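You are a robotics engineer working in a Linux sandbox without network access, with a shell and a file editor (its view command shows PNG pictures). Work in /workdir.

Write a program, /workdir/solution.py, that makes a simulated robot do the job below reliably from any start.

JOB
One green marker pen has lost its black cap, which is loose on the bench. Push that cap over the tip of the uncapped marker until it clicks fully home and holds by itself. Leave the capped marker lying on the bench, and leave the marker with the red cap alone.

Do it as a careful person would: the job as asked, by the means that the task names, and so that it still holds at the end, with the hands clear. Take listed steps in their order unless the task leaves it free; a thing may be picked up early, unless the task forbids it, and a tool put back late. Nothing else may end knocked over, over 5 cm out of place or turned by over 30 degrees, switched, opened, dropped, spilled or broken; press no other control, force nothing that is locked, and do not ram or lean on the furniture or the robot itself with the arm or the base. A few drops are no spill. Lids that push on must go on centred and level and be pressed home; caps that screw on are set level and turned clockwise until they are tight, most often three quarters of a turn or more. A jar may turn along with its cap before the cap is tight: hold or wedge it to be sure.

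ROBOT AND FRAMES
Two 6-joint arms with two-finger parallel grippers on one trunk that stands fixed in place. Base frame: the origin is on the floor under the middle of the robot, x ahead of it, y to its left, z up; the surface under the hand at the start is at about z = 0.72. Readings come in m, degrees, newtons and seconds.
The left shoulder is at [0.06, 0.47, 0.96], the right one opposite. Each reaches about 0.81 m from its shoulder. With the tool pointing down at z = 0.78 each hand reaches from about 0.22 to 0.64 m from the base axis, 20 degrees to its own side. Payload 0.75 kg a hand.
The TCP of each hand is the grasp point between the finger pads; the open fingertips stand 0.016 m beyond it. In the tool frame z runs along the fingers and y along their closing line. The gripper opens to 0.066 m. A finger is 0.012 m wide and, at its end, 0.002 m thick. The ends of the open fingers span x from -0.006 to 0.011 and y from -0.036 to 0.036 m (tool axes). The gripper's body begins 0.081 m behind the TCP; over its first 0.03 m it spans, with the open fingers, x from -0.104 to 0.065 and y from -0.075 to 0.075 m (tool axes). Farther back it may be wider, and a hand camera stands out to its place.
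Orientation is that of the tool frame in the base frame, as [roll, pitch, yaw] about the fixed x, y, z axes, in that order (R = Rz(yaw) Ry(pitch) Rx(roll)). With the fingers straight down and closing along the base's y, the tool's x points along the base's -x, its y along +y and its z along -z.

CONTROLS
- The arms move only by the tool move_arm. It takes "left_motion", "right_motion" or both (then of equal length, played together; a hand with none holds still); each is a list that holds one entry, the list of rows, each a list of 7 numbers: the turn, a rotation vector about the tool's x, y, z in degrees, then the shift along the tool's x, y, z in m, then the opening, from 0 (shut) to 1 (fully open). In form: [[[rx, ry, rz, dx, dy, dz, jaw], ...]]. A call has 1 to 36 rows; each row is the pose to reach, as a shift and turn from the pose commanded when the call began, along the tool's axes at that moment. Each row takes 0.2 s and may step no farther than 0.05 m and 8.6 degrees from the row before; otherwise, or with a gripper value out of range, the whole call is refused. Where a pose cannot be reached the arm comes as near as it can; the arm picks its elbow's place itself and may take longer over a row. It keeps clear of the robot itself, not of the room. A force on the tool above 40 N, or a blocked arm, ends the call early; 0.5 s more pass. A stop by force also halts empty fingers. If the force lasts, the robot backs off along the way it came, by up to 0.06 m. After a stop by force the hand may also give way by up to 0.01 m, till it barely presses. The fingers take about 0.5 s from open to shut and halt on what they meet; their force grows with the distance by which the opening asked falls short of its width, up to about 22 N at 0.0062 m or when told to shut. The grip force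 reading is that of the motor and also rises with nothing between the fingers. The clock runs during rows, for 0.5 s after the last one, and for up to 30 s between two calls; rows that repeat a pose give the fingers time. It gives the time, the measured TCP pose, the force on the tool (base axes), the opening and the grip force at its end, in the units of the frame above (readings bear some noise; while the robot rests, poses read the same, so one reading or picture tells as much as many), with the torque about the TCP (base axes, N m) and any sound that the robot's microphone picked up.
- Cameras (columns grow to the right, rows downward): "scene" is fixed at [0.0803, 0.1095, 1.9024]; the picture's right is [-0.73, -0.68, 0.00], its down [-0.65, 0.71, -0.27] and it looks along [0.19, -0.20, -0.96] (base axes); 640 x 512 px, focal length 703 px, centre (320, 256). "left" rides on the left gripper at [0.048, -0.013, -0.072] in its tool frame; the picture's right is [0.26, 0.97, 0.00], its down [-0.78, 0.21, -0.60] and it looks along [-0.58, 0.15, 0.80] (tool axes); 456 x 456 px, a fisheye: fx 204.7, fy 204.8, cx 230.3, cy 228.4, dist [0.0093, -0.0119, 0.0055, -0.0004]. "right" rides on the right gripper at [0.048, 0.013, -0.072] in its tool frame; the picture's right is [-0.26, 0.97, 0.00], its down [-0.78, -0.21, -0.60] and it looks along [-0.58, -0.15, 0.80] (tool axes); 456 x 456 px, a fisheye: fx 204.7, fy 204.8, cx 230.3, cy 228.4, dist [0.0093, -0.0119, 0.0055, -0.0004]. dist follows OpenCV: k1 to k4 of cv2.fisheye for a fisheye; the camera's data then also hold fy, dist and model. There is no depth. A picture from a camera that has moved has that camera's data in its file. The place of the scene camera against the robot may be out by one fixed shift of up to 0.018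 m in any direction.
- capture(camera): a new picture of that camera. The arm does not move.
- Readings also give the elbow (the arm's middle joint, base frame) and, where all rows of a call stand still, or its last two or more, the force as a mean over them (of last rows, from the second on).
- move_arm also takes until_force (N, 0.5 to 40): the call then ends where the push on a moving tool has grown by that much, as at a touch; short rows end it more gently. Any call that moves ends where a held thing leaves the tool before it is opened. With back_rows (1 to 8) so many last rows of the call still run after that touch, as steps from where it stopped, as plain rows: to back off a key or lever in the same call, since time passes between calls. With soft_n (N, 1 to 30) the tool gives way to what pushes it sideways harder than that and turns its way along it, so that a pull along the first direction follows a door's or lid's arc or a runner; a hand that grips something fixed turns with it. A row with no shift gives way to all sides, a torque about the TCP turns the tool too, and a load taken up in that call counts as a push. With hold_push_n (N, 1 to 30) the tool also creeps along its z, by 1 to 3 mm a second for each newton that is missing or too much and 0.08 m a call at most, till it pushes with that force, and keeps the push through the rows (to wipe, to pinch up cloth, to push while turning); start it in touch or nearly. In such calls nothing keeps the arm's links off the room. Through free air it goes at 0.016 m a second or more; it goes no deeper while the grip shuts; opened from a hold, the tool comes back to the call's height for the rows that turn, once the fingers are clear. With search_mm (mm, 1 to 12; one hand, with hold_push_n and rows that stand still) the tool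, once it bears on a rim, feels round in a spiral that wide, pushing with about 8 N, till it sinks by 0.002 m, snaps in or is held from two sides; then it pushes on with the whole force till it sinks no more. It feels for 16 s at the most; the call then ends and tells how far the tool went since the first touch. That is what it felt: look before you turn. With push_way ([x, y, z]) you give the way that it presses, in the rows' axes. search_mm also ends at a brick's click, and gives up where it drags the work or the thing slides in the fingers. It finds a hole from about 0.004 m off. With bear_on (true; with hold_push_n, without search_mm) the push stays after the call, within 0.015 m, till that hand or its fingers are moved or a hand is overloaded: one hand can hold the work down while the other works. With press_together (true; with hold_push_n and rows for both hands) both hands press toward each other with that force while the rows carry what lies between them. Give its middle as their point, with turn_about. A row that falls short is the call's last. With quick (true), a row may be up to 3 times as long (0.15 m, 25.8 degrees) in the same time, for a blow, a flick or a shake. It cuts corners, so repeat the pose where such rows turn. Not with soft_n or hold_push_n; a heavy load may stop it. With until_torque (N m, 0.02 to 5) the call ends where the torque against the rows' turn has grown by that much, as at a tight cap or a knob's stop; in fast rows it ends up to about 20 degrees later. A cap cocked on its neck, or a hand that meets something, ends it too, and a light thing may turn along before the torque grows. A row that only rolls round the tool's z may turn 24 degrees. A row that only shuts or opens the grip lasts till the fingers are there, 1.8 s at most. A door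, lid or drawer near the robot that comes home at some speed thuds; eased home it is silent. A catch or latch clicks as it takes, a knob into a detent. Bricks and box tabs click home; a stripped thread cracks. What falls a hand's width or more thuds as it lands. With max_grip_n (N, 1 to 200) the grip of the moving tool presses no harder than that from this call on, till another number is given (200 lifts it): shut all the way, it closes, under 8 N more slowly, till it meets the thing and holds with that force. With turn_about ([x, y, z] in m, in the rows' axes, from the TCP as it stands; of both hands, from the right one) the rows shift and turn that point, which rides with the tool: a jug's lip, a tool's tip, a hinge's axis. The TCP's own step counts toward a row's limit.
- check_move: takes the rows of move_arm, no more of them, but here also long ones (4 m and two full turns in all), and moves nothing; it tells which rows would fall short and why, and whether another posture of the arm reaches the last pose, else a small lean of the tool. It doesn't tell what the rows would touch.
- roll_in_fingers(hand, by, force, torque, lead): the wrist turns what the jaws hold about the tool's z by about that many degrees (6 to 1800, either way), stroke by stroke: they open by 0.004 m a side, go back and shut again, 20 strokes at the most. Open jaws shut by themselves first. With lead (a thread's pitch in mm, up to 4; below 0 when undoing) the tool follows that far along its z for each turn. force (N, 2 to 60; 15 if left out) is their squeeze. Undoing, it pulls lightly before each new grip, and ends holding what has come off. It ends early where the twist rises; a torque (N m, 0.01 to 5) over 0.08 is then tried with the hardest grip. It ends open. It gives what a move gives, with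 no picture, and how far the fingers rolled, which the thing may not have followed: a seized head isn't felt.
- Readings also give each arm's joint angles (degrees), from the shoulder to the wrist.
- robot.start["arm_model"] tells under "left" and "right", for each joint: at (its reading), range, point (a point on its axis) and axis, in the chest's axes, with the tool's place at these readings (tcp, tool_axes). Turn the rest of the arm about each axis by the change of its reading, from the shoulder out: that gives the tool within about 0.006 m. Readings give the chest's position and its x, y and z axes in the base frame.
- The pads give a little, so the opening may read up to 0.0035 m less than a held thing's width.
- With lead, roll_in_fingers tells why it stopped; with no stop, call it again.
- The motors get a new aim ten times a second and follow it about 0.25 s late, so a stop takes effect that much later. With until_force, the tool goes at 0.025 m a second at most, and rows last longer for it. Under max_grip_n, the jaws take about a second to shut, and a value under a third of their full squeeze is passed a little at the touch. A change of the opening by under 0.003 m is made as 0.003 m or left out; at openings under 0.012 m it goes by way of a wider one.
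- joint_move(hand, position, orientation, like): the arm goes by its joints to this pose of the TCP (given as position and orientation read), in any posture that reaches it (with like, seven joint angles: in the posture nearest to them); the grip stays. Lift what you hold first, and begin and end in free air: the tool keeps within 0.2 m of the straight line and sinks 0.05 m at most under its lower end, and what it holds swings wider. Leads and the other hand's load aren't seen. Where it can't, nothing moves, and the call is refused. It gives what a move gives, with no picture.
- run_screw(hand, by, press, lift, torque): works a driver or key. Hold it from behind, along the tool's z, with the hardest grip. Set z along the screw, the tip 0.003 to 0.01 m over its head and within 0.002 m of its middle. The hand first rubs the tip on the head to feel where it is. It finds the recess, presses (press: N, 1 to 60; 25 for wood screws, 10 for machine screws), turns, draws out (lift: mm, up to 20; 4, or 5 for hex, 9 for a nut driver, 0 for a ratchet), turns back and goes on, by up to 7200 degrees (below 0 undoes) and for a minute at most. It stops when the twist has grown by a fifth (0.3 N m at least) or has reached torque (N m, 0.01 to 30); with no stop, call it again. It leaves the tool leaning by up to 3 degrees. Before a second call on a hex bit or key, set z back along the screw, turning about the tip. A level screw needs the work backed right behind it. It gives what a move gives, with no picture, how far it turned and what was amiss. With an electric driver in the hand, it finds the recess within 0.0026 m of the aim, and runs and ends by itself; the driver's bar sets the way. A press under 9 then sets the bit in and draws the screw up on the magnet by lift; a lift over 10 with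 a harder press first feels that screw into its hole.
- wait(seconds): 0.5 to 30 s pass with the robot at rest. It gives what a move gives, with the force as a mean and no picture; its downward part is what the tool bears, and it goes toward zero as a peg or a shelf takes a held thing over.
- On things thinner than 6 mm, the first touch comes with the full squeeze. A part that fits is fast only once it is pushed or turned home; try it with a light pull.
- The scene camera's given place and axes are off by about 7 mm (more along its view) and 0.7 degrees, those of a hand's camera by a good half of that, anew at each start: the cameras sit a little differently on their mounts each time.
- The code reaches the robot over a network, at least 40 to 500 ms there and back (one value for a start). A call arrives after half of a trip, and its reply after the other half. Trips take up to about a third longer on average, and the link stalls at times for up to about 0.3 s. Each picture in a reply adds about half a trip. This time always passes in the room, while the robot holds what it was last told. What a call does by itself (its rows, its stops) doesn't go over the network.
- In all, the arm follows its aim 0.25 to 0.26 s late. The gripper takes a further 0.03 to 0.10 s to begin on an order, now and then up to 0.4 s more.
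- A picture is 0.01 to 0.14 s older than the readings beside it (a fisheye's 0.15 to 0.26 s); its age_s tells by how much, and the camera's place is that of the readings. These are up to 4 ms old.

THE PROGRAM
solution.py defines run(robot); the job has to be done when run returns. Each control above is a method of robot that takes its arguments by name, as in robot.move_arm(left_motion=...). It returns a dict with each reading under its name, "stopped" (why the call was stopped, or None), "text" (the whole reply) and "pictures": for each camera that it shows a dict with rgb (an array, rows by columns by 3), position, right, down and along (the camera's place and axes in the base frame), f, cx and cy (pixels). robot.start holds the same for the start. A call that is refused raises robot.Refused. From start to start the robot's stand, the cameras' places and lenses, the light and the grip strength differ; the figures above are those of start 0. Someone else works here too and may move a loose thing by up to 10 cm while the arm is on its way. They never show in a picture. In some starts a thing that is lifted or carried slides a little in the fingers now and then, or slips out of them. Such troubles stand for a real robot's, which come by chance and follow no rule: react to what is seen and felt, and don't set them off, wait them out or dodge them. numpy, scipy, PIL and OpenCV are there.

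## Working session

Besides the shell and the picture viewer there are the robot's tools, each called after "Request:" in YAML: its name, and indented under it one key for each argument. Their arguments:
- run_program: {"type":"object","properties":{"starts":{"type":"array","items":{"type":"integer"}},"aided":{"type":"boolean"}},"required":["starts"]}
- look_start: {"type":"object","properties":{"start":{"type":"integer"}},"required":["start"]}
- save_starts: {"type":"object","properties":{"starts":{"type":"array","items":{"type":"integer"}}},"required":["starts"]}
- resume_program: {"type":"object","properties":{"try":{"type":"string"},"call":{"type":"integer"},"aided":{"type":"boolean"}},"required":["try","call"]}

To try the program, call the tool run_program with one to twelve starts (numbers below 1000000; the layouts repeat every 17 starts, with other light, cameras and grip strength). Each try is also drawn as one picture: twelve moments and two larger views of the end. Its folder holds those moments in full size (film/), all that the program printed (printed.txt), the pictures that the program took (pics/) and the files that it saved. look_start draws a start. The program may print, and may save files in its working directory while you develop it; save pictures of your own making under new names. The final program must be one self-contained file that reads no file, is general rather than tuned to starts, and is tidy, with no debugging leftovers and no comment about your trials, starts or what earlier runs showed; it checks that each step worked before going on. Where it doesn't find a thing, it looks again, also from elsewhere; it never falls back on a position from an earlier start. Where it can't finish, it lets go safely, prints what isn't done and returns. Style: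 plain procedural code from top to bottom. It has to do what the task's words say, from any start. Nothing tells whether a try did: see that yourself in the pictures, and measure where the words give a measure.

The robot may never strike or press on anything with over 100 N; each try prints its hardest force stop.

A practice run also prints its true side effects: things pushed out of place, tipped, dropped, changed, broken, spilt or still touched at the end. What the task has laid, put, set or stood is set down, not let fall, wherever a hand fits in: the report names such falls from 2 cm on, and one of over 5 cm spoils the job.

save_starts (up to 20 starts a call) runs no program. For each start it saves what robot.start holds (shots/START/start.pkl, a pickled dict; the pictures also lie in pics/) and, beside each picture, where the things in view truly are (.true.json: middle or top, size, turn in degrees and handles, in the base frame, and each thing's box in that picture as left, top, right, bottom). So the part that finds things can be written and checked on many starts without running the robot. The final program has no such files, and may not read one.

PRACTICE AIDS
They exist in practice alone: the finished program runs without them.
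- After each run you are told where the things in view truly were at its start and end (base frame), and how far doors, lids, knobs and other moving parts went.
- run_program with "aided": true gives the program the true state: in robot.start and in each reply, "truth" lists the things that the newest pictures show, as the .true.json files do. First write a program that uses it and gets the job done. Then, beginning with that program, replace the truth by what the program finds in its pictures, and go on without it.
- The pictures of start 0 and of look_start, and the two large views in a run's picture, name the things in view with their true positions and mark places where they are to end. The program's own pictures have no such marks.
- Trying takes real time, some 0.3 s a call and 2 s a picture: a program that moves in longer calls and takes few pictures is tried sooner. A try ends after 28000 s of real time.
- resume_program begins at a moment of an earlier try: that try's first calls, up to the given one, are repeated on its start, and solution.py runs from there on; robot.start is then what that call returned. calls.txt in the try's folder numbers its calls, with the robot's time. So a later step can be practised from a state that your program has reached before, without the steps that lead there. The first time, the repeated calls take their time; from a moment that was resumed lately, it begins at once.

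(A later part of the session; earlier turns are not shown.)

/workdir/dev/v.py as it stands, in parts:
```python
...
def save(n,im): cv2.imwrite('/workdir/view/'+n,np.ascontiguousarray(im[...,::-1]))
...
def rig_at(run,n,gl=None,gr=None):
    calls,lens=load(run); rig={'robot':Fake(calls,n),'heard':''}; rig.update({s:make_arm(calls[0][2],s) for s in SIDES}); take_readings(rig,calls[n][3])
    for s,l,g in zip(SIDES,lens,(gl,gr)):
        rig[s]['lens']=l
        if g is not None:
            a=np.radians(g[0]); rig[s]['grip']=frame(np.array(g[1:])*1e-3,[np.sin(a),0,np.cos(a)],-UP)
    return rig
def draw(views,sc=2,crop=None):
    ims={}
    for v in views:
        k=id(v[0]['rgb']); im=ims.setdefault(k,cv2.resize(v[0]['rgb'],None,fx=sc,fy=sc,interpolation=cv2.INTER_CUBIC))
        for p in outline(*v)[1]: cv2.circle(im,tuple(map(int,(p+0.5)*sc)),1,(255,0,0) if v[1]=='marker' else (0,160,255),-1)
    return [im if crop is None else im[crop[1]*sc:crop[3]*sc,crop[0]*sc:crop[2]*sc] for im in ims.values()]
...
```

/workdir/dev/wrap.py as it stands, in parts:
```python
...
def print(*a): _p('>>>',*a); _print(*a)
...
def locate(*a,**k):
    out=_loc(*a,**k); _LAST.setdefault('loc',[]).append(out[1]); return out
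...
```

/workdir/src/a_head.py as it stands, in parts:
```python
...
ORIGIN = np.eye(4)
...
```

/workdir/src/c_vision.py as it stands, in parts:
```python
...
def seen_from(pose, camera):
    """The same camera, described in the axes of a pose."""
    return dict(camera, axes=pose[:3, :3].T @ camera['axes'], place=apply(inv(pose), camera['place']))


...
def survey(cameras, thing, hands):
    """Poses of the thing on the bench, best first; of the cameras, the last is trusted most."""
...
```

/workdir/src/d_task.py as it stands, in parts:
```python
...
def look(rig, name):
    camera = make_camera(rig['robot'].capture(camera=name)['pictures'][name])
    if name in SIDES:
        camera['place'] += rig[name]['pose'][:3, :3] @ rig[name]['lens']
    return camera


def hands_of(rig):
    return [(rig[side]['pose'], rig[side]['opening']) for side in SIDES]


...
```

```bash
cd /workdir && cat > /tmp/c1.py <<'E'
exec(open('dev/v.py').read())
ims=[]
for run,n1,n2 in (('015_start12',72,77),):
    rig=rig_at(run,n1,(70,31.1,1.5,22))
    arm=rig['left']; cam=seen_from(arm['pose'],look(rig,'left'))
    g,s=locate(cam,'capped',arm['grip'],[(ORIGIN,arm['opening'])],0.004,(0.005,0.001,0.006,0.015,0.12)); print(s,LAST['sh'])
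    ims+=draw(LAST['after'],2)
    rig=rig_at(run,n2)
    cam=look(rig,'left'); f=survey([cam],'capped',hands_of(rig)); print(f)
    g,s=locate(cam,'capped',f[0][1],hands_of(rig)); print(s,LAST['sh'])
    ims+=draw(LAST['after'],2)
save('c1.png',np.hstack(ims))
E
python /tmp/c1.py
```

```text
0.493666601672791 [np.float64(0.5943336700729125), np.float64(0.4079496301142303)]
[(np.float64(0.5442400690783952), array([[-0.006,  0.985,  0.17 ,  0.356],
       [-0.035, -0.17 ,  0.985,  0.142],
       [ 0.999,  0.   ,  0.036,  0.731],
       [ 0.   ,  0.   ,  0.   ,  1.   ]]))]
0.5498865470748171 [np.float64(0.5668523642029298), np.float64(0.5346136919492522)]
```

View /workdir/view/c1.png

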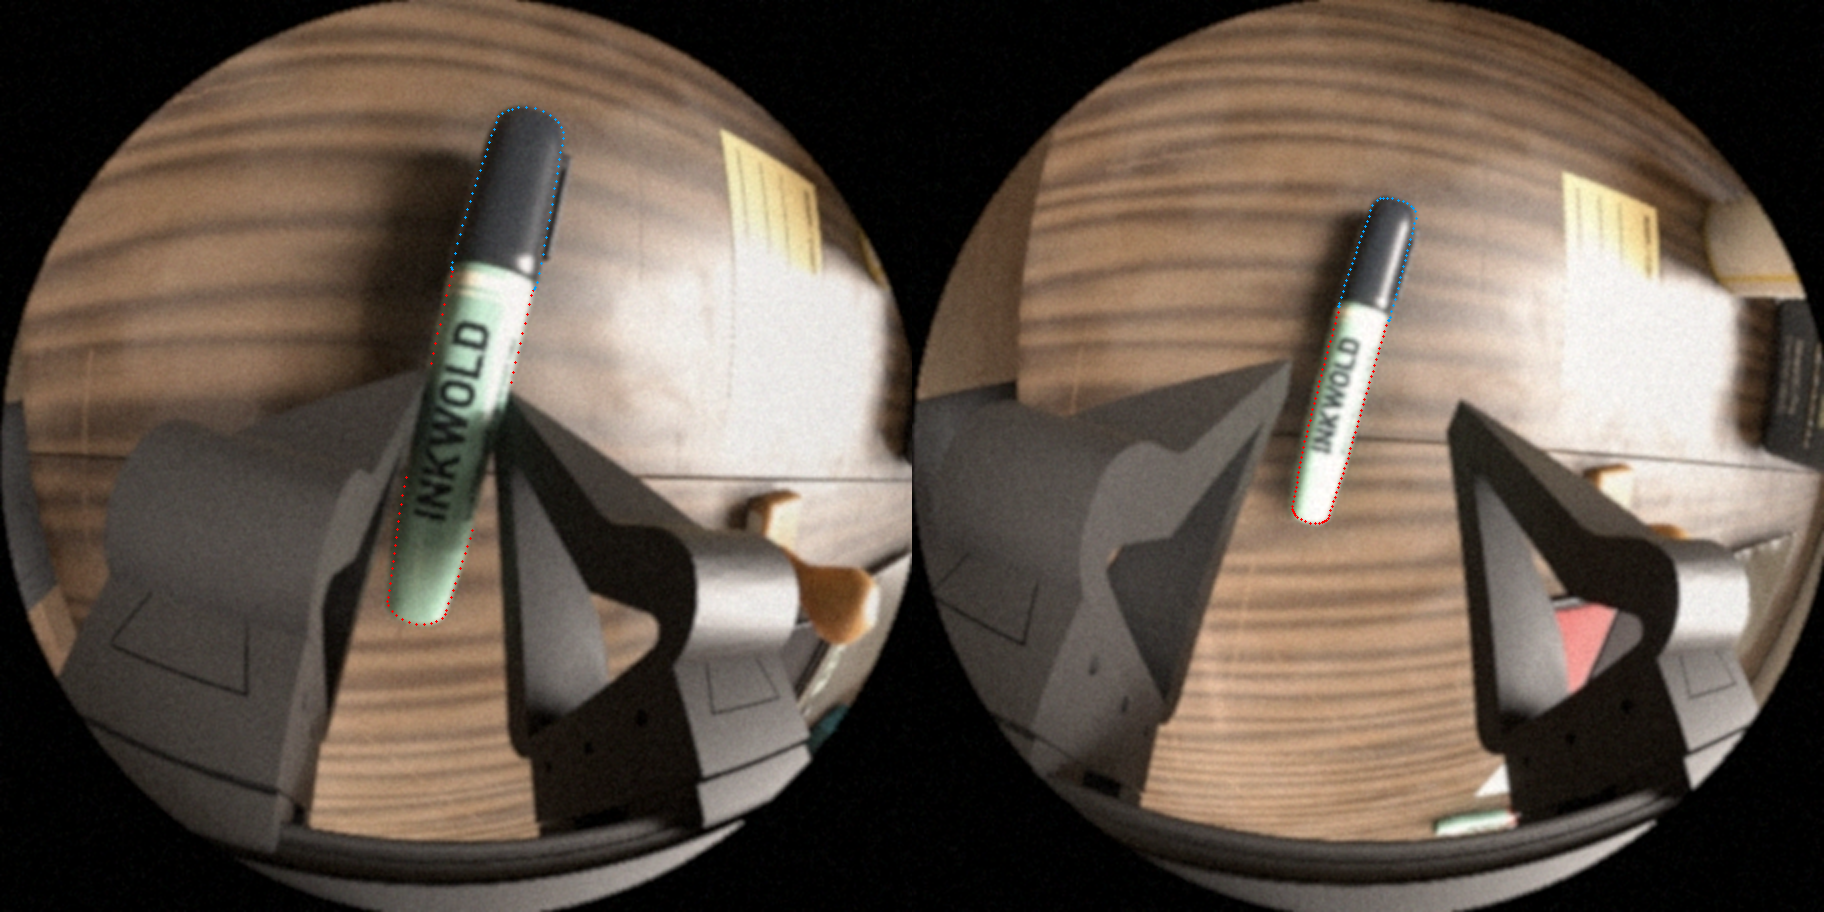

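Request:
run_program:
  starts: [100,101,102,103,104,105,106,107,108,109,110,111]

```text
start 100: the program ran to its end; ended at 132 s after 80 calls; force stops 0; side effects: none; picture: runs/016_start100/film.png
truly, at the start (base frame, m): black-ink marker pen middle [0.359, 0.111, 0.73], turned -53.0 degrees; marker cap middle [0.35, -0.13, 0.744], turned -90.0 degrees; red-ink marker pen middle [0.535, -0.302, 0.73], turned 168.0 degrees; contents card middle [0.56, -0.2, 0.72], turned -104.0 degrees; marker cap middle [0.587, -0.313, 0.731], turned 168.0 degrees; ink pad middle [0.525, -0.06, 0.726], turned -90.0 degrees; rubber stamp middle [0.515, 0.05, 0.759], turned -82.0 degrees; contents card middle [0.505, 0.18, 0.72], turned -86.0 degrees; ink pad lid middle [0.597, -0.06, 0.732], turned to 170.0 degrees (shut 0.0, open 175.0); polythene sleeve middle [0.56, -0.45, 0.72], its own corners [[0.461, -0.385, 0.72], [0.469, -0.525, 0.72], [0.659, -0.515, 0.72], [0.651, -0.375, 0.72]], 100% lying open; second bench drawer middle [0.416, -0.32, 0.589], slid to 0.0 (shut 0.0, open 0.32); label roll middle [0.63, 0.25, 0.771], turned -90.0 degrees
truly, at the end (base frame, m): black-ink marker pen middle [0.36, 0.107, 0.73], turned -24.0 degrees; marker cap middle [0.368, 0.159, 0.731], turned -9.0 degrees; contents card middle [0.505, 0.18, 0.72], turned -86.0 degrees; red-ink marker pen middle [0.535, -0.302, 0.73], turned 168.0 degrees; contents card middle [0.56, -0.2, 0.72], turned -104.0 degrees; rubber stamp middle [0.515, 0.05, 0.759], turned -82.0 degrees; ink pad middle [0.525, -0.06, 0.726], turned -90.0 degrees; marker cap middle [0.587, -0.313, 0.731], turned 168.0 degrees; label roll middle [0.63, 0.25, 0.771], turned -90.0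 degrees; second bench drawer middle [0.416, -0.32, 0.589], slid to 0.0 (shut 0.0, open 0.32); first bench drawer middle [0.416, 0.117, 0.589], slid to 0.0 (shut 0.0, open 0.32); polythene sleeve middle [0.56, -0.45, 0.72], its own corners [[0.461, -0.385, 0.72], [0.469, -0.525, 0.72], [0.659, -0.515, 0.72], [0.651, -0.375, 0.72]], 100% lying open; ink pad lid middle [0.597, -0.06, 0.732], turned to 170.0 degrees (shut 0.0, open 175.0); postal scale tare button middle [0.696, -0.128, 0.739], slid to -0.0 (shut 0.0, open 0.002); printer switch middle [0.74, 0.218, 0.809], turned to -10.0 degrees (shut -10.0, open 10.0); print button middle [0.738, 0.125, 0.808], slid to -0.0 (shut 0.0, open 0.003)
truly, parts that move: ink pad lid turns from 0 (shut) to 175 (open) degrees: 170 at the start, 170 to 170 on the way, 170 at the end; second bench drawer slides from 0 (shut) to 320 (open) mm: 0 at the start, 0 to 0 on the way, 0 at the end; first bench drawer slides from 0 (shut) to 320 (open) mm: 0 at the start, 0 to 0 on the way, 0 at the end; printer switch turns from -10 (shut) to 10 (open) degrees: -10 at the start, -10 to -10 on the way, -10 at the end; print button slides from 0 (shut) to 3 (open) mm: -0 at the start, -0 to -0 on the way, -0 at the end; postal scale tare button slides from 0 (shut) to 2 (open) mm: -0 at the start, -0 to -0 on the way, -0 at the end
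Trouble: the marker lies out of reach.
The cap is on and the marker lies on the bench.

start 101: the program ran to its end; ended at 114 s after 78 calls; force stops 0; side effects: none; picture: runs/016_start101/film.png
truly, at the start (base frame, m): black-ink marker pen middle [0.359, 0.111, 0.73], turned -53.0 degrees; contents card middle [0.505, 0.18, 0.72], turned -86.0 degrees; marker cap middle [0.35, -0.13, 0.744], turned -90.0 degrees; rubber stamp middle [0.515, 0.05, 0.759], turned -82.0 degrees; label roll middle [0.63, 0.25, 0.771], turned -90.0 degrees; ink pad middle [0.525, -0.06, 0.726], turned -90.0 degrees; red-ink marker pen middle [0.535, -0.302, 0.73], turned 168.0 degrees; contents card middle [0.56, -0.2, 0.72], turned -104.0 degrees; first bench drawer middle [0.416, 0.117, 0.589], slid to 0.0 (shut 0.0, open 0.32); ink pad lid middle [0.597, -0.06, 0.732], turned to 170.0 degrees (shut 0.0, open 175.0); marker cap middle [0.587, -0.313, 0.731], turned 168.0 degrees; print button middle [0.738, 0.125, 0.808], slid to -0.0 (shut 0.0, open 0.003); printer switch middle [0.74, 0.218, 0.809], turned to -10.0 degrees (shut -10.0, open 10.0); polythene sleeve middle [0.56, -0.45, 0.72], its own corners [[0.461, -0.385, 0.72], [0.469, -0.525, 0.72], [0.658, -0.515, 0.72], [0.651, -0.375, 0.72]], 100% lying open; label printer middle [0.819, 0.17, 0.762], turned -90.0 degrees
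truly, at the end (base frame, m): black-ink marker pen middle [0.361, 0.107, 0.73], turned -35.0 degrees; marker cap middle [0.367, 0.159, 0.731], turned -7.0 degrees; contents card middle [0.505, 0.18, 0.72], turned -86.0 degrees; red-ink marker pen middle [0.535, -0.302, 0.73], turned 168.0 degrees; contents card middle [0.56, -0.2, 0.72], turned -104.0 degrees; rubber stamp middle [0.515, 0.05, 0.759], turned -82.0 degrees; ink pad middle [0.525, -0.06, 0.726], turned -90.0 degrees; marker cap middle [0.587, -0.313, 0.731], turned 168.0 degrees; label roll middle [0.63, 0.25, 0.771], turned -90.0 degrees; first bench drawer middle [0.416, 0.117, 0.589], slid to 0.0 (shut 0.0, open 0.32); polythene sleeve middle [0.56, -0.45, 0.72], its own corners [[0.461, -0.385, 0.72], [0.469, -0.525, 0.72], [0.658, -0.515, 0.72], [0.651, -0.375, 0.72]], 100% lying open; ink pad lid middle [0.597, -0.06, 0.732], turned to 170.0 degrees (shut 0.0, open 175.0); postal scale tare button middle [0.696, -0.128, 0.739], slid to -0.0 (shut 0.0, open 0.002); sponge middle [0.51, -0.61, 0.736]
truly, parts that move: first bench drawer slides from 0 (shut) to 320 (open) mm: 0 at the start, 0 to 0 on the way, 0 at the end; ink pad lid turns from 0 (shut) to 175 (open) degrees: 170 at the start, 170 to 170 on the way, 170 at the end; print button slides from 0 (shut) to 3 (open) mm: -0 at the start, -0 to -0 on the way, -0 at the end; printer switch turns from -10 (shut) to 10 (open) degrees: -10 at the start, -10 to -10 on the way, -10 at the end; postal scale tare button slides from 0 (shut) to 2 (open) mm: -0 at the start, -0 to -0 on the way, -0 at the end
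The cap is on and the marker lies on the bench.

start 102: the program ran to its end; ended at 135 s after 76 calls; force stops 0; side effects: none; picture: runs/016_start102/film.png
truly, at the start (base frame, m): black-ink marker pen middle [0.359, 0.061, 0.73], turned -53.0 degrees; red-ink marker pen middle [0.535, -0.352, 0.73], turned 168.0 degrees; marker cap middle [0.35, -0.18, 0.744], turned -90.0 degrees; marker cap middle [0.587, -0.363, 0.731], turned 168.0 degrees; contents card middle [0.56, -0.25, 0.72], turned -104.0 degrees; rubber stamp middle [0.515, 0.0, 0.759], turned -82.0 degrees; contents card middle [0.505, 0.13, 0.72], turned -86.0 degrees; polythene sleeve middle [0.56, -0.5, 0.72], its own corners [[0.461, -0.435, 0.72], [0.469, -0.575, 0.72], [0.659, -0.565, 0.72], [0.651, -0.425, 0.72]], 100% lying open; ink pad middle [0.525, -0.11, 0.726], turned -90.0 degrees; ink pad lid middle [0.597, -0.11, 0.732], turned to 170.0 degrees (shut 0.0, open 175.0); label roll middle [0.63, 0.2, 0.771], turned -90.0 degrees
truly, at the end (base frame, m): black-ink marker pen middle [0.361, 0.059, 0.73], turned -68.0 degrees; marker cap middle [0.369, 0.111, 0.731], turned -8.0 degrees; contents card middle [0.505, 0.13, 0.72], turned -86.0 degrees; red-ink marker pen middle [0.535, -0.352, 0.73], turned 168.0 degrees; contents card middle [0.56, -0.25, 0.72], turned -104.0 degrees; ink pad middle [0.525, -0.11, 0.726], turned -90.0 degrees; label roll middle [0.63, 0.2, 0.771], turned -90.0 degrees; marker cap middle [0.587, -0.363, 0.731], turned 168.0 degrees; rubber stamp middle [0.515, 0.0, 0.759], turned -82.0 degrees; ink pad lid middle [0.597, -0.11, 0.732], turned to 170.0 degrees (shut 0.0, open 175.0); first bench drawer middle [0.416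, 0.067, 0.589], slid to 0.0 (shut 0.0, open 0.32); polythene sleeve middle [0.56, -0.5, 0.72], its own corners [[0.461, -0.435, 0.72], [0.469, -0.575, 0.72], [0.659, -0.565, 0.72], [0.651, -0.425, 0.72]], 100% lying open; postal scale tare button middle [0.696, -0.178, 0.739], slid to -0.0 (shut 0.0, open 0.002); printer switch middle [0.74, 0.168, 0.809], turned to -10.0 degrees (shut -10.0, open 10.0)
truly, parts that move: ink pad lid turns from 0 (shut) to 175 (open) degrees: 170 at the start, 170 to 170 on the way, 170 at the end; first bench drawer slides from 0 (shut) to 320 (open) mm: 0 at the start, 0 to 0 on the way, 0 at the end; printer switch turns from -10 (shut) to 10 (open) degrees: -10 at the start, -10 to -10 on the way, -10 at the end; postal scale tare button slides from 0 (shut) to 2 (open) mm: -0 at the start, -0 to -0 on the way, -0 at the end; print button slides from 0 (shut) to 3 (open) mm: -0 at the start, -0 to -0 on the way, -0 at the end
The cap is on and the marker lies on the bench.

start 103: the program ran to its end; ended at 191 s after 117 calls; force stops 0; side effects: none; picture: runs/016_start103/film.png
truly, at the start (base frame, m): black-ink marker pen middle [0.359, 0.161, 0.73], turned -53.0 degrees; marker cap middle [0.35, -0.08, 0.744], turned -90.0 degrees; red-ink marker pen middle [0.535, -0.252, 0.73], turned 168.0 degrees; contents card middle [0.56, -0.15, 0.72], turned -104.0 degrees; ink pad middle [0.525, -0.01, 0.726], turned -90.0 degrees; marker cap middle [0.587, -0.263, 0.731], turned 168.0 degrees; rubber stamp middle [0.515, 0.1, 0.759], turned -82.0 degrees; ink pad lid middle [0.597, -0.01, 0.732], turned to 170.0 degrees (shut 0.0, open 175.0); contents card middle [0.505, 0.23, 0.72],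 turned -86.0 degrees; polythene sleeve middle [0.56, -0.4, 0.72], its own corners [[0.461, -0.335, 0.72], [0.469, -0.475, 0.72], [0.658, -0.465, 0.72], [0.651, -0.325, 0.72]], 100% lying open; postal scale tare button middle [0.696, -0.078, 0.739], slid to -0.0 (shut 0.0, open 0.002); second bench drawer middle [0.416, -0.27, 0.589], slid to 0.0 (shut 0.0, open 0.32); label roll middle [0.63, 0.3, 0.771], turned -90.0 degrees; first bench drawer middle [0.416, 0.167, 0.589], slid to 0.0 (shut 0.0, open 0.32)
truly, at the end (base frame, m): black-ink marker pen middle [0.362, 0.156, 0.73], turned -21.0 degrees; marker cap middle [0.37, 0.208, 0.731], turned -9.0 degrees; contents card middle [0.505, 0.23, 0.72], turned -86.0 degrees; red-ink marker pen middle [0.535, -0.252, 0.73], turned 168.0 degrees; rubber stamp middle [0.515, 0.1, 0.759], turned -82.0 degrees; contents card middle [0.56, -0.15, 0.72], turned -104.0 degrees; marker cap middle [0.587, -0.263, 0.731], turned 168.0 degrees; second bench drawer middle [0.416, -0.27, 0.589], slid to 0.0 (shut 0.0, open 0.32); first bench drawer middle [0.416, 0.167, 0.589], slid to 0.0 (shut 0.0, open 0.32); label roll middle [0.63, 0.3, 0.771], turned -90.0 degrees; polythene sleeve middle [0.56, -0.4, 0.72], its own corners [[0.461, -0.335, 0.72], [0.469, -0.475, 0.72], [0.658, -0.465, 0.72], [0.651, -0.325, 0.72]], 100% lying open; ink pad middle [0.525, -0.01, 0.726], turned -90.0 degrees; ink pad lid middle [0.597, -0.01, 0.732], turned to 170.0 degrees (shut 0.0, open 175.0); sponge middle [0.51, -0.56, 0.736]; postal scale tare button middle [0.696, -0.078, 0.739], slid to -0.0 (shut 0.0, open 0.002)
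truly, parts that move: ink pad lid turns from 0 (shut) to 175 (open) degrees: 170 at the start, 170 to 170 on the way, 170 at the end; postal scale tare button slides from 0 (shut) to 2 (open) mm: -0 at the start, -0 to -0 on the way, -0 at the end; second bench drawer slides from 0 (shut) to 320 (open) mm: 0 at the start, 0 to 0 on the way, 0 at the end; first bench drawer slides from 0 (shut) to 320 (open) mm: 0 at the start, 0 to 0 on the way, 0 at the end; printer switch turns from -10 (shut) to 10 (open) degrees: -10 at the start, -10 to -10 on the way, -10 at the end; print button slides from 0 (shut) to 3 (open) mm: -0 at the start, -0 to -0 on the way, -0 at the end
Trouble: the marker lies out of reach.
Trouble: the marker lies out of reach.
Trouble: the marker lies out of reach.
Trouble: the marker lies out of reach.
The cap is on and the marker lies on the bench.

start 104: the program ran to its end; ended at 110 s after 75 calls; force stops 0; side effects: none; picture: runs/016_start104/film.png
truly, at the start (base frame, m): black-ink marker pen middle [0.359, 0.111, 0.73], turned -53.0 degrees; marker cap middle [0.35, -0.13, 0.744], turned -90.0 degrees; contents card middle [0.505, 0.18, 0.72], turned -86.0 degrees; rubber stamp middle [0.515, 0.05, 0.759], turned -82.0 degrees; red-ink marker pen middle [0.535, -0.302, 0.73], turned 168.0 degrees; contents card middle [0.56, -0.2, 0.72], turned -104.0 degrees; ink pad middle [0.525, -0.06, 0.726], turned -90.0 degrees; label roll middle [0.63, 0.25, 0.771], turned -90.0 degrees; marker cap middle [0.587, -0.313, 0.731], turned 168.0 degrees; ink pad lid middle [0.597, -0.06, 0.732], turned to 170.0 degrees (shut 0.0, open 175.0); first bench drawer middle [0.416, 0.117, 0.589], slid to 0.0 (shut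 0.0, open 0.32); polythene sleeve middle [0.56, -0.45, 0.72], its own corners [[0.461, -0.385, 0.72], [0.469, -0.525, 0.72], [0.658, -0.515, 0.72], [0.651, -0.375, 0.72]], 100% lying open; second bench drawer middle [0.416, -0.32, 0.589], slid to 0.0 (shut 0.0, open 0.32); print button middle [0.738, 0.125, 0.808], slid to -0.0 (shut 0.0, open 0.003); printer switch middle [0.74, 0.218, 0.809], turned to -10.0 degrees (shut -10.0, open 10.0); label printer middle [0.819, 0.17, 0.762], turned -90.0 degrees
truly, at the end (base frame, m): black-ink marker pen middle [0.358, 0.108, 0.73], turned -31.0 degrees; marker cap middle [0.366, 0.16, 0.731], turned -8.0 degrees; contents card middle [0.505, 0.18, 0.72], turned -86.0 degrees; red-ink marker pen middle [0.535, -0.302, 0.73], turned 168.0 degrees; contents card middle [0.56, -0.2, 0.72], turned -104.0 degrees; rubber stamp middle [0.515, 0.05, 0.759], turned -82.0 degrees; ink pad middle [0.525, -0.06, 0.726], turned -90.0 degrees; marker cap middle [0.587, -0.313, 0.731], turned 168.0 degrees; label roll middle [0.63, 0.25, 0.771], turned -90.0 degrees; second bench drawer middle [0.416, -0.32, 0.589], slid to 0.0 (shut 0.0, open 0.32); first bench drawer middle [0.416, 0.117, 0.589], slid to 0.0 (shut 0.0, open 0.32); polythene sleeve middle [0.56, -0.45, 0.72], its own corners [[0.461, -0.385, 0.72], [0.469, -0.525, 0.72], [0.658, -0.515, 0.72], [0.651, -0.375, 0.72]], 100% lying open; ink pad lid middle [0.597, -0.06, 0.732], turned to 170.0 degrees (shut 0.0, open 175.0); sponge middle [0.51, -0.61, 0.736]
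truly, parts that move: ink pad lid turns from 0 (shut) to 175 (open) degrees: 170 at the start, 170 to 170 on the way, 170 at the end; first bench drawer slides from 0 (shut) to 320 (open) mm: 0 at the start, 0 to 0 on the way, 0 at the end; second bench drawer slides from 0 (shut) to 320 (open) mm: 0 at the start, 0 to 0 on the way, 0 at the end; print button slides from 0 (shut) to 3 (open) mm: -0 at the start, -0 to -0 on the way, -0 at the end; printer switch turns from -10 (shut) to 10 (open) degrees: -10 at the start, -10 to -10 on the way, -10 at the end; postal scale tare button slides from 0 (shut) to 2 (open) mm: -0 at the start, -0 to -0 on the way, -0 at the end
The cap is on and the marker lies on the bench.

start 105: the program ran to its end; ended at 116 s after 78 calls; force stops 0; side effects: none; picture: runs/016_start105/film.png
truly, at the start (base frame, m): black-ink marker pen middle [0.359, 0.061, 0.73], turned -53.0 degrees; red-ink marker pen middle [0.535, -0.352, 0.73], turned 168.0 degrees; marker cap middle [0.35, -0.18, 0.744], turned -90.0 degrees; contents card middle [0.56, -0.25, 0.72], turned -104.0 degrees; marker cap middle [0.587, -0.363, 0.731], turned 168.0 degrees; rubber stamp middle [0.515, 0.0, 0.759], turned -82.0 degrees; contents card middle [0.505, 0.13, 0.72], turned -86.0 degrees; ink pad middle [0.525, -0.11, 0.726], turned -90.0 degrees; polythene sleeve middle [0.56, -0.5, 0.72], its own corners [[0.461, -0.435, 0.72], [0.469, -0.575, 0.72], [0.659, -0.565, 0.72], [0.651, -0.425, 0.72]], 100% lying open; ink pad lid middle [0.597, -0.11, 0.732], turned to 170.0 degrees (shut 0.0, open 175.0); second bench drawer middle [0.416, -0.37, 0.589], slid to 0.0 (shut 0.0, open 0.32); label roll middle [0.63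, 0.2, 0.771], turned -90.0 degrees; first bench drawer middle [0.416, 0.067, 0.589], slid to 0.0 (shut 0.0, open 0.32); sponge middle [0.51, -0.66, 0.736]; print button middle [0.738, 0.075, 0.808], slid to -0.0 (shut 0.0, open 0.003); printer switch middle [0.74, 0.168, 0.809], turned to -10.0 degrees (shut -10.0, open 10.0)
truly, at the end (base frame, m): black-ink marker pen middle [0.36, 0.057, 0.73], turned -13.0 degrees; marker cap middle [0.368, 0.11, 0.731], turned -9.0 degrees; contents card middle [0.505, 0.13, 0.72], turned -86.0 degrees; red-ink marker pen middle [0.535, -0.352, 0.73], turned 168.0 degrees; contents card middle [0.56, -0.25, 0.72], turned -104.0 degrees; ink pad middle [0.525, -0.11, 0.726], turned -90.0 degrees; label roll middle [0.63, 0.2, 0.771], turned -90.0 degrees; marker cap middle [0.587, -0.363, 0.731], turned 168.0 degrees; rubber stamp middle [0.515, 0.0, 0.759], turned -82.0 degrees; ink pad lid middle [0.597, -0.11, 0.732], turned to 170.0 degrees (shut 0.0, open 175.0); second bench drawer middle [0.416, -0.37, 0.589], slid to 0.0 (shut 0.0, open 0.32); first bench drawer middle [0.416, 0.067, 0.589], slid to 0.0 (shut 0.0, open 0.32); polythene sleeve middle [0.56, -0.5, 0.72], its own corners [[0.461, -0.435, 0.72], [0.469, -0.575, 0.72], [0.659, -0.565, 0.72], [0.651, -0.425, 0.72]], 100% lying open
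truly, parts that move: ink pad lid turns from 0 (shut) to 175 (open) degrees: 170 at the start, 170 to 170 on the way, 170 at the end; second bench drawer slides from 0 (shut) to 320 (open) mm: 0 at the start, 0 to 0 on the way, 0 at the end; first bench drawer slides from 0 (shut) to 320 (open) mm: 0 at the start, 0 to 0 on the way, 0 at the end; print button slides from 0 (shut) to 3 (open) mm: -0 at the start, -0 to -0 on the way, -0 at the end; printer switch turns from -10 (shut) to 10 (open) degrees: -10 at the start, -10 to -10 on the way, -10 at the end; postal scale tare button slides from 0 (shut) to 2 (open) mm: -0 at the start, -0 to -0 on the way, -0 at the end
The cap is on and the marker lies on the bench.

start 106: the program ran to its end; ended at 134 s after 73 calls; force stops 0; side effects: none; picture: runs/016_start106/film.png
truly, at the start (base frame, m): black-ink marker pen middle [0.359, 0.161, 0.73], turned -53.0 degrees; marker cap middle [0.35, -0.08, 0.744], turned -90.0 degrees; contents card middle [0.505, 0.23, 0.72], turned -86.0 degrees; rubber stamp middle [0.515, 0.1, 0.759], turned -82.0 degrees; red-ink marker pen middle [0.535, -0.252, 0.73], turned 168.0 degrees; ink pad middle [0.525, -0.01, 0.726], turned -90.0 degrees; contents card middle [0.56, -0.15, 0.72], turned -104.0 degrees; label roll middle [0.63, 0.3, 0.771], turned -90.0 degrees; marker cap middle [0.587, -0.263, 0.731], turned 168.0 degrees; ink pad lid middle [0.597, -0.01, 0.732], turned to 170.0 degrees (shut 0.0, open 175.0)
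truly, at the end (base frame, m): black-ink marker pen middle [0.359, 0.159, 0.73], turned -37.0 degrees; marker cap middle [0.366, 0.211, 0.731], turned -8.0 degrees; contents card middle [0.505, 0.23, 0.72], turned -86.0 degrees; red-ink marker pen middle [0.535, -0.252, 0.73], turned 168.0 degrees; rubber stamp middle [0.515, 0.1, 0.759], turned -82.0 degrees; contents card middle [0.56, -0.15, 0.72], turned -104.0 degrees; marker cap middle [0.587, -0.263, 0.731], turned 168.0 degrees; label roll middle [0.63, 0.3, 0.771], turned -90.0 degrees; polythene sleeve middle [0.56, -0.4, 0.72], its own corners [[0.461, -0.335, 0.72], [0.469, -0.475, 0.72], [0.658, -0.465, 0.72], [0.651, -0.325, 0.72]], 100% lying open; ink pad middle [0.525, -0.01, 0.726], turned -90.0 degrees; ink pad lid middle [0.597, -0.01, 0.732], turned to 170.0 degrees (shut 0.0, open 175.0); sponge middle [0.51, -0.56, 0.736]; print button middle [0.738, 0.175, 0.808], slid to -0.0 (shut 0.0, open 0.003); postal scale tare button middle [0.696, -0.078, 0.739], slid to -0.0 (shut 0.0, open 0.002)
truly, parts that move: ink pad lid turns from 0 (shut) to 175 (open) degrees: 170 at the start, 170 to 170 on the way, 170 at the end; postal scale tare button slides from 0 (shut) to 2 (open) mm: -0 at the start, -0 to -0 on the way, -0 at the end; printer switch turns from -10 (shut) to 10 (open) degrees: -10 at the start, -10 to -10 on the way, -10 at the end; print button slides from 0 (shut) to 3 (open) mm: -0 at the start, -0 to -0 on the way, -0 at the end
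The cap is on and the marker lies on the bench.

start 107: the program ran to its end; ended at 149 s after 79 calls; force stops 0; side effects: none; picture: runs/016_start107/film.png
truly, at the start (base frame, m): black-ink marker pen middle [0.359, 0.111, 0.73], turned -53.0 degrees; marker cap middle [0.35, -0.13, 0.744], turned -90.0 degrees; ink pad middle [0.525, -0.06, 0.726], turned -90.0 degrees; contents card middle [0.505, 0.18, 0.72], turned -86.0 degrees; rubber stamp middle [0.515, 0.05, 0.759], turned -82.0 degrees; contents card middle [0.56, -0.2, 0.72], turned -104.0 degrees; red-ink marker pen middle [0.535, -0.302, 0.73], turned 168.0 degrees; ink pad lid middle [0.597, -0.06, 0.732], turned to 170.0 degrees (shut 0.0, open 175.0); label roll middle [0.63, 0.25, 0.771], turned -90.0 degrees; marker cap middle [0.587, -0.313, 0.731], turned 168.0 degrees; first bench drawer middle [0.416, 0.117, 0.589], slid to 0.0 (shut 0.0, open 0.32); print button middle [0.738, 0.125, 0.808], slid to -0.0 (shut 0.0, open 0.003); second bench drawer middle [0.416, -0.32, 0.589], slid to 0.0 (shut 0.0, open 0.32); printer switch middle [0.74, 0.218, 0.809], turned to -10.0 degrees (shut -10.0, open 10.0); polythene sleeve middle [0.56, -0.45, 0.72], its own corners [[0.461, -0.385, 0.72], [0.469, -0.525, 0.72], [0.658, -0.515, 0.72], [0.651, -0.375, 0.72]], 100% lying open
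truly, at the end (base frame, m): black-ink marker pen middle [0.36, 0.11, 0.73], turned 180.0 degrees; marker cap middle [0.368, 0.162, 0.731], turned -8.0 degrees; contents card middle [0.505, 0.18, 0.72], turned -86.0 degrees; red-ink marker pen middle [0.535, -0.302, 0.73], turned 168.0 degrees; contents card middle [0.56, -0.2, 0.72], turned -104.0 degrees; rubber stamp middle [0.515, 0.05, 0.759], turned -82.0 degrees; ink pad middle [0.525, -0.06, 0.726], turned -90.0 degrees; marker cap middle [0.587, -0.313, 0.731], turned 168.0 degrees; label roll middle [0.63, 0.25, 0.771], turned -90.0 degrees; second bench drawer middle [0.416, -0.32, 0.589], slid to 0.0 (shut 0.0, open 0.32); first bench drawer middle [0.416, 0.117, 0.589], slid to 0.0 (shut 0.0, open 0.32); polythene sleeve middle [0.56, -0.45, 0.72], its own corners [[0.461, -0.385, 0.72], [0.469, -0.525, 0.72], [0.658, -0.515, 0.72], [0.651, -0.375, 0.72]], 100% lying open; ink pad lid middle [0.597, -0.06, 0.732], turned to 170.0 degrees (shut 0.0, open 175.0); sponge middle [0.51, -0.61, 0.736]
truly, parts that move: ink pad lid turns from 0 (shut) to 175 (open) degrees: 170 at the start, 170 to 170 on the way, 170 at the end; first bench drawer slides from 0 (shut) to 320 (open) mm: 0 at the start, 0 to 0 on the way, 0 at the end; print button slides from 0 (shut) to 3 (open) mm: -0 at the start, -0 to -0 on the way, -0 at the end; second bench drawer slides from 0 (shut) to 320 (open) mm: 0 at the start, 0 to 0 on the way, 0 at the end; printer switch turns from -10 (shut) to 10 (open) degrees: -10 at the start, -10 to -10 on the way, -10 at the end; postal scale tare button slides from 0 (shut) to 2 (open) mm: -0 at the start, -0 to -0 on the way, -0 at the end
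The cap is on and the marker lies on the bench.

start 108: the program ran to its end; ended at 121 s after 80 calls; force stops 0; side effects: none; picture: runs/016_start108/film.png
truly, at the start (base frame, m): black-ink marker pen middle [0.359, 0.061, 0.73], turned -53.0 degrees; rubber stamp middle [0.515, 0.0, 0.759], turned -82.0 degrees; red-ink marker pen middle [0.535, -0.352, 0.73], turned 168.0 degrees; contents card middle [0.505, 0.13, 0.72], turned -86.0 degrees; marker cap middle [0.587, -0.363, 0.731], turned 168.0 degrees; contents card middle [0.56, -0.25, 0.72], turned -104.0 degrees; marker cap middle [0.35, -0.18, 0.744], turned -90.0 degrees; label roll middle [0.63, 0.2, 0.771], turned -90.0 degrees; ink pad middle [0.525, -0.11, 0.726], turned -90.0 degrees; polythene sleeve middle [0.56, -0.5, 0.72], its own corners [[0.461, -0.435, 0.72], [0.469, -0.575, 0.72], [0.659, -0.565, 0.72], [0.651, -0.425, 0.72]], 100% lying open; ink pad lid middle [0.597, -0.11, 0.732], turned to 170.0 degrees (shut 0.0, open 175.0); print button middle [0.738, 0.075, 0.808], slid to -0.0 (shut 0.0, open 0.003); first bench drawer middle [0.416, 0.067, 0.589], slid to 0.0 (shut 0.0, open 0.32); printer switch middle [0.74, 0.168, 0.809], turned to -10.0 degrees (shut -10.0, open 10.0); second bench drawer middle [0.416, -0.37, 0.589], slid to 0.0 (shut 0.0, open 0.32); sponge middle [0.51, -0.66, 0.736]
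truly, at the end (base frame, m): black-ink marker pen middle [0.359, 0.065, 0.73], turned -172.0 degrees; marker cap middle [0.366, 0.117, 0.731], turned -7.0 degrees; contents card middle [0.505, 0.13, 0.72], turned -86.0 degrees; red-ink marker pen middle [0.535, -0.352, 0.73], turned 168.0 degrees; contents card middle [0.56, -0.25, 0.72], turned -104.0 degrees; ink pad middle [0.525, -0.11, 0.726], turned -90.0 degrees; marker cap middle [0.587, -0.363, 0.731], turned 168.0 degrees; label roll middle [0.63, 0.2, 0.771], turned -90.0 degrees; rubber stamp middle [0.515, 0.0, 0.759], turned -82.0 degrees; ink pad lid middle [0.597, -0.11, 0.732], turned to 170.0 degrees (shut 0.0, open 175.0); second bench drawer middle [0.416, -0.37, 0.589], slid to 0.0 (shut 0.0, open 0.32); first bench drawer middle [0.416, 0.067, 0.589], slid to 0.0 (shut 0.0, open 0.32); polythene sleeve middle [0.56, -0.5, 0.72], its own corners [[0.461, -0.435, 0.72], [0.469, -0.575, 0.72], [0.659, -0.565, 0.72], [0.651, -0.425, 0.72]], 100% lying open
truly, parts that move: ink pad lid turns from 0 (shut) to 175 (open) degrees: 170 at the start, 170 to 170 on the way, 170 at the end; print button slides from 0 (shut) to 3 (open) mm: -0 at the start, -0 to -0 on the way, -0 at the end; first bench drawer slides from 0 (shut) to 320 (open) mm: 0 at the start, 0 to 0 on the way, 0 at the end; printer switch turns from -10 (shut) to 10 (open) degrees: -10 at the start, -10 to -10 on the way, -10 at the end; second bench drawer slides from 0 (shut) to 320 (open) mm: 0 at the start, 0 to 0 on the way, 0 at the end; postal scale tare button slides from 0 (shut) to 2 (open) mm: -0 at the start, -0 to -0 on the way, -0 at the end
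The cap is on and the marker lies on the bench.

start 109: the program ran to its end; ended at 130 s after 81 calls; force stops 0; side effects: none; picture: runs/016_start109/film.png
truly, at the start (base frame, m): black-ink marker pen middle [0.359, 0.161, 0.73], turned -53.0 degrees; rubber stamp middle [0.515, 0.1, 0.759], turned -82.0 degrees; contents card middle [0.505, 0.23, 0.72], turned -86.0 degrees; marker cap middle [0.35, -0.08, 0.744], turned -90.0 degrees; ink pad middle [0.525, -0.01, 0.726], turned -90.0 degrees; label roll middle [0.63, 0.3, 0.771], turned -90.0 degrees; ink pad lid middle [0.597, -0.01, 0.732], turned to 170.0 degrees (shut 0.0, open 175.0); first bench drawer middle [0.416, 0.167, 0.589], slid to 0.0 (shut 0.0, open 0.32); contents card middle [0.56, -0.15, 0.72], turned -104.0 degrees; print button middle [0.738, 0.175, 0.808], slid to -0.0 (shut 0.0, open 0.003); red-ink marker pen middle [0.535, -0.252, 0.73], turned 168.0 degrees; printer switch middle [0.74, 0.268, 0.809], turned to -10.0 degrees (shut -10.0, open 10.0); marker cap middle [0.587, -0.263, 0.731], turned 168.0 degrees
truly, at the end (base frame, m): black-ink marker pen middle [0.364, 0.157, 0.73], turned -9.0 degrees; marker cap middle [0.371, 0.209, 0.73], turned -8.0 degrees; contents card middle [0.505, 0.23, 0.72], turned -86.0 degrees; red-ink marker pen middle [0.535, -0.252, 0.73], turned 168.0 degrees; rubber stamp middle [0.515, 0.1, 0.759], turned -82.0 degrees; contents card middle [0.56, -0.15, 0.72], turned -104.0 degrees; marker cap middle [0.587, -0.263, 0.731], turned 168.0 degrees; second bench drawer middle [0.416, -0.27, 0.589], slid to 0.0 (shut 0.0, open 0.32); first bench drawer middle [0.416, 0.167, 0.589], slid to 0.0 (shut 0.0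, open 0.32); label roll middle [0.63, 0.3, 0.771], turned -90.0 degrees; polythene sleeve middle [0.56, -0.4, 0.72], its own corners [[0.461, -0.335, 0.72], [0.469, -0.475, 0.72], [0.659, -0.465, 0.72], [0.651, -0.325, 0.72]], 100% lying open; ink pad middle [0.525, -0.01, 0.726], turned -90.0 degrees; ink pad lid middle [0.597, -0.01, 0.732], turned to 170.0 degrees (shut 0.0, open 175.0); sponge middle [0.51, -0.56, 0.736]
truly, parts that move: ink pad lid turns from 0 (shut) to 175 (open) degrees: 170 at the start, 170 to 170 on the way, 170 at the end; first bench drawer slides from 0 (shut) to 320 (open) mm: 0 at the start, 0 to 0 on the way, 0 at the end; print button slides from 0 (shut) to 3 (open) mm: -0 at the start, -0 to -0 on the way, -0 at the end; printer switch turns from -10 (shut) to 10 (open) degrees: -10 at the start, -10 to -10 on the way, -10 at the end; second bench drawer slides from 0 (shut) to 320 (open) mm: 0 at the start, 0 to 0 on the way, 0 at the end; postal scale tare button slides from 0 (shut) to 2 (open) mm: -0 at the start, -0 to -0 on the way, -0 at the end
The cap is on and the marker lies on the bench.

start 110: the program ran to its end; ended at 116 s after 90 calls; force stops 0; side effects: none; picture: runs/016_start110/film.png
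truly, at the start (base frame, m): black-ink marker pen middle [0.359, 0.111, 0.73], turned -53.0 degrees; marker cap middle [0.35, -0.13, 0.744], turned -90.0 degrees; ink pad middle [0.525, -0.06, 0.726], turned -90.0 degrees; rubber stamp middle [0.515, 0.05, 0.759], turned -82.0 degrees; contents card middle [0.56, -0.2, 0.72], turned -104.0 degrees; red-ink marker pen middle [0.535, -0.302, 0.73], turned 168.0 degrees; contents card middle [0.505, 0.18, 0.72], turned -86.0 degrees; ink pad lid middle [0.597, -0.06, 0.732], turned to 170.0 degrees (shut 0.0, open 175.0); marker cap middle [0.587, -0.313, 0.731], turned 168.0 degrees; label roll middle [0.63, 0.25, 0.771], turned -90.0 degrees; first bench drawer middle [0.416, 0.117, 0.589], slid to 0.0 (shut 0.0, open 0.32); second bench drawer middle [0.416, -0.32, 0.589], slid to 0.0 (shut 0.0, open 0.32); polythene sleeve middle [0.56, -0.45, 0.72], its own corners [[0.461, -0.385, 0.72], [0.469, -0.525, 0.72], [0.659, -0.515, 0.72], [0.651, -0.375, 0.72]], 100% lying open; print button middle [0.738, 0.125, 0.808], slid to -0.0 (shut 0.0, open 0.003)
truly, at the end (base frame, m): black-ink marker pen middle [0.362, 0.108, 0.73], turned -11.0 degrees; marker cap middle [0.371, 0.16, 0.73], turned -10.0 degrees; contents card middle [0.505, 0.18, 0.72], turned -86.0 degrees; red-ink marker pen middle [0.535, -0.302, 0.73], turned 168.0 degrees; contents card middle [0.56, -0.2, 0.72], turned -104.0 degrees; rubber stamp middle [0.515, 0.05, 0.759], turned -82.0 degrees; ink pad middle [0.525, -0.06, 0.726], turned -90.0 degrees; marker cap middle [0.587, -0.313, 0.731], turned 168.0 degrees; label roll middle [0.63, 0.25, 0.771], turned -90.0 degrees; second bench drawer middle [0.416, -0.32, 0.589], slid to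 0.0 (shut 0.0, open 0.32); first bench drawer middle [0.416, 0.117, 0.589], slid to 0.0 (shut 0.0, open 0.32); polythene sleeve middle [0.56, -0.45, 0.72], its own corners [[0.461, -0.385, 0.72], [0.469, -0.525, 0.72], [0.659, -0.515, 0.72], [0.651, -0.375, 0.72]], 100% lying open; ink pad lid middle [0.597, -0.06, 0.732], turned to 170.0 degrees (shut 0.0, open 175.0); sponge middle [0.51, -0.61, 0.736]
truly, parts that move: ink pad lid turns from 0 (shut) to 175 (open) degrees: 170 at the start, 170 to 170 on the way, 170 at the end; first bench drawer slides from 0 (shut) to 320 (open) mm: 0 at the start, 0 to 0 on the way, 0 at the end; second bench drawer slides from 0 (shut) to 320 (open) mm: 0 at the start, 0 to 0 on the way, 0 at the end; print button slides from 0 (shut) to 3 (open) mm: -0 at the start, -0 to -0 on the way, -0 at the end; printer switch turns from -10 (shut) to 10 (open) degrees: -10 at the start, -10 to -10 on the way, -10 at the end; postal scale tare button slides from 0 (shut) to 2 (open) mm: -0 at the start, -0 to -0 on the way, -0 at the end
The cap is on and the marker lies on the bench.

start 111: the program ran to its end; ended at 137 s after 89 calls; force stops 0; side effects: none; picture: runs/016_start111/film.png
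truly, at the start (base frame, m): black-ink marker pen middle [0.359, 0.061, 0.73], turned -53.0 degrees; marker cap middle [0.35, -0.18, 0.744], turned -90.0 degrees; contents card middle [0.505, 0.13, 0.72], turned -86.0 degrees; rubber stamp middle [0.515, 0.0, 0.759], turned -82.0 degrees; ink pad middle [0.525, -0.11, 0.726], turned -90.0 degrees; label roll middle [0.63, 0.2, 0.771], turned -90.0 degrees; contents card middle [0.56, -0.25, 0.72], turned -104.0 degrees; red-ink marker pen middle [0.535, -0.352, 0.73], turned 168.0 degrees; ink pad lid middle [0.597, -0.11, 0.732], turned to 170.0 degrees (shut 0.0, open 175.0); marker cap middle [0.587, -0.363, 0.731], turned 168.0 degrees; print button middle [0.738, 0.075, 0.808], slid to -0.0 (shut 0.0, open 0.003); first bench drawer middle [0.416, 0.067, 0.589], slid to 0.0 (shut 0.0, open 0.32); printer switch middle [0.74, 0.168, 0.809], turned to -10.0 degrees (shut -10.0, open 10.0); postal scale tare button middle [0.696, -0.178, 0.739], slid to -0.0 (shut 0.0, open 0.002); second bench drawer middle [0.416, -0.37, 0.589], slid to 0.0 (shut 0.0, open 0.32); polythene sleeve middle [0.56, -0.5, 0.72], its own corners [[0.461, -0.435, 0.72], [0.469, -0.575, 0.72], [0.658, -0.565, 0.72], [0.651, -0.425, 0.72]], 100% lying open
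truly, at the end (base frame, m): black-ink marker pen middle [0.362, 0.059, 0.73], turned -176.0 degrees; marker cap middle [0.37, 0.111, 0.731], turned -9.0 degrees; contents card middle [0.505, 0.13, 0.72], turned -86.0 degrees; red-ink marker pen middle [0.535, -0.352, 0.73], turned 168.0 degrees; contents card middle [0.56, -0.25, 0.72], turned -104.0 degrees; ink pad middle [0.525, -0.11, 0.726], turned -90.0 degrees; label roll middle [0.63, 0.2, 0.771], turned -90.0 degrees; marker cap middle [0.587, -0.363, 0.731], turned 168.0 degrees; rubber stamp middle [0.515, 0.0, 0.759], turned -82.0 degrees; ink pad lid middle [0.597, -0.11, 0.732], turned to 170.0 degrees (shut 0.0, open 175.0); second bench drawer middle [0.416, -0.37, 0.589], slid to 0.0 (shut 0.0, open 0.32); first bench drawer middle [0.416, 0.067, 0.589], slid to 0.0 (shut 0.0, open 0.32); polythene sleeve middle [0.56, -0.5, 0.72], its own corners [[0.461, -0.435, 0.72], [0.469, -0.575, 0.72], [0.658, -0.565, 0.72], [0.651, -0.425, 0.72]], 100% lying open; postal scale tare button middle [0.696, -0.178, 0.739], slid to -0.0 (shut 0.0, open 0.002)
truly, parts that move: ink pad lid turns from 0 (shut) to 175 (open) degrees: 170 at the start, 170 to 170 on the way, 170 at the end; print button slides from 0 (shut) to 3 (open) mm: -0 at the start, -0 to -0 on the way, -0 at the end; first bench drawer slides from 0 (shut) to 320 (open) mm: 0 at the start, 0 to 0 on the way, 0 at the end; printer switch turns from -10 (shut) to 10 (open) degrees: -10 at the start, -10 to -10 on the way, -10 at the end; postal scale tare button slides from 0 (shut) to 2 (open) mm: -0 at the start, -0 to -0 on the way, -0 at the end; second bench drawer slides from 0 (shut) to 320 (open) mm: 0 at the start, 0 to 0 on the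 way, 0 at the end
The cap is on and the marker lies on the bench.
```

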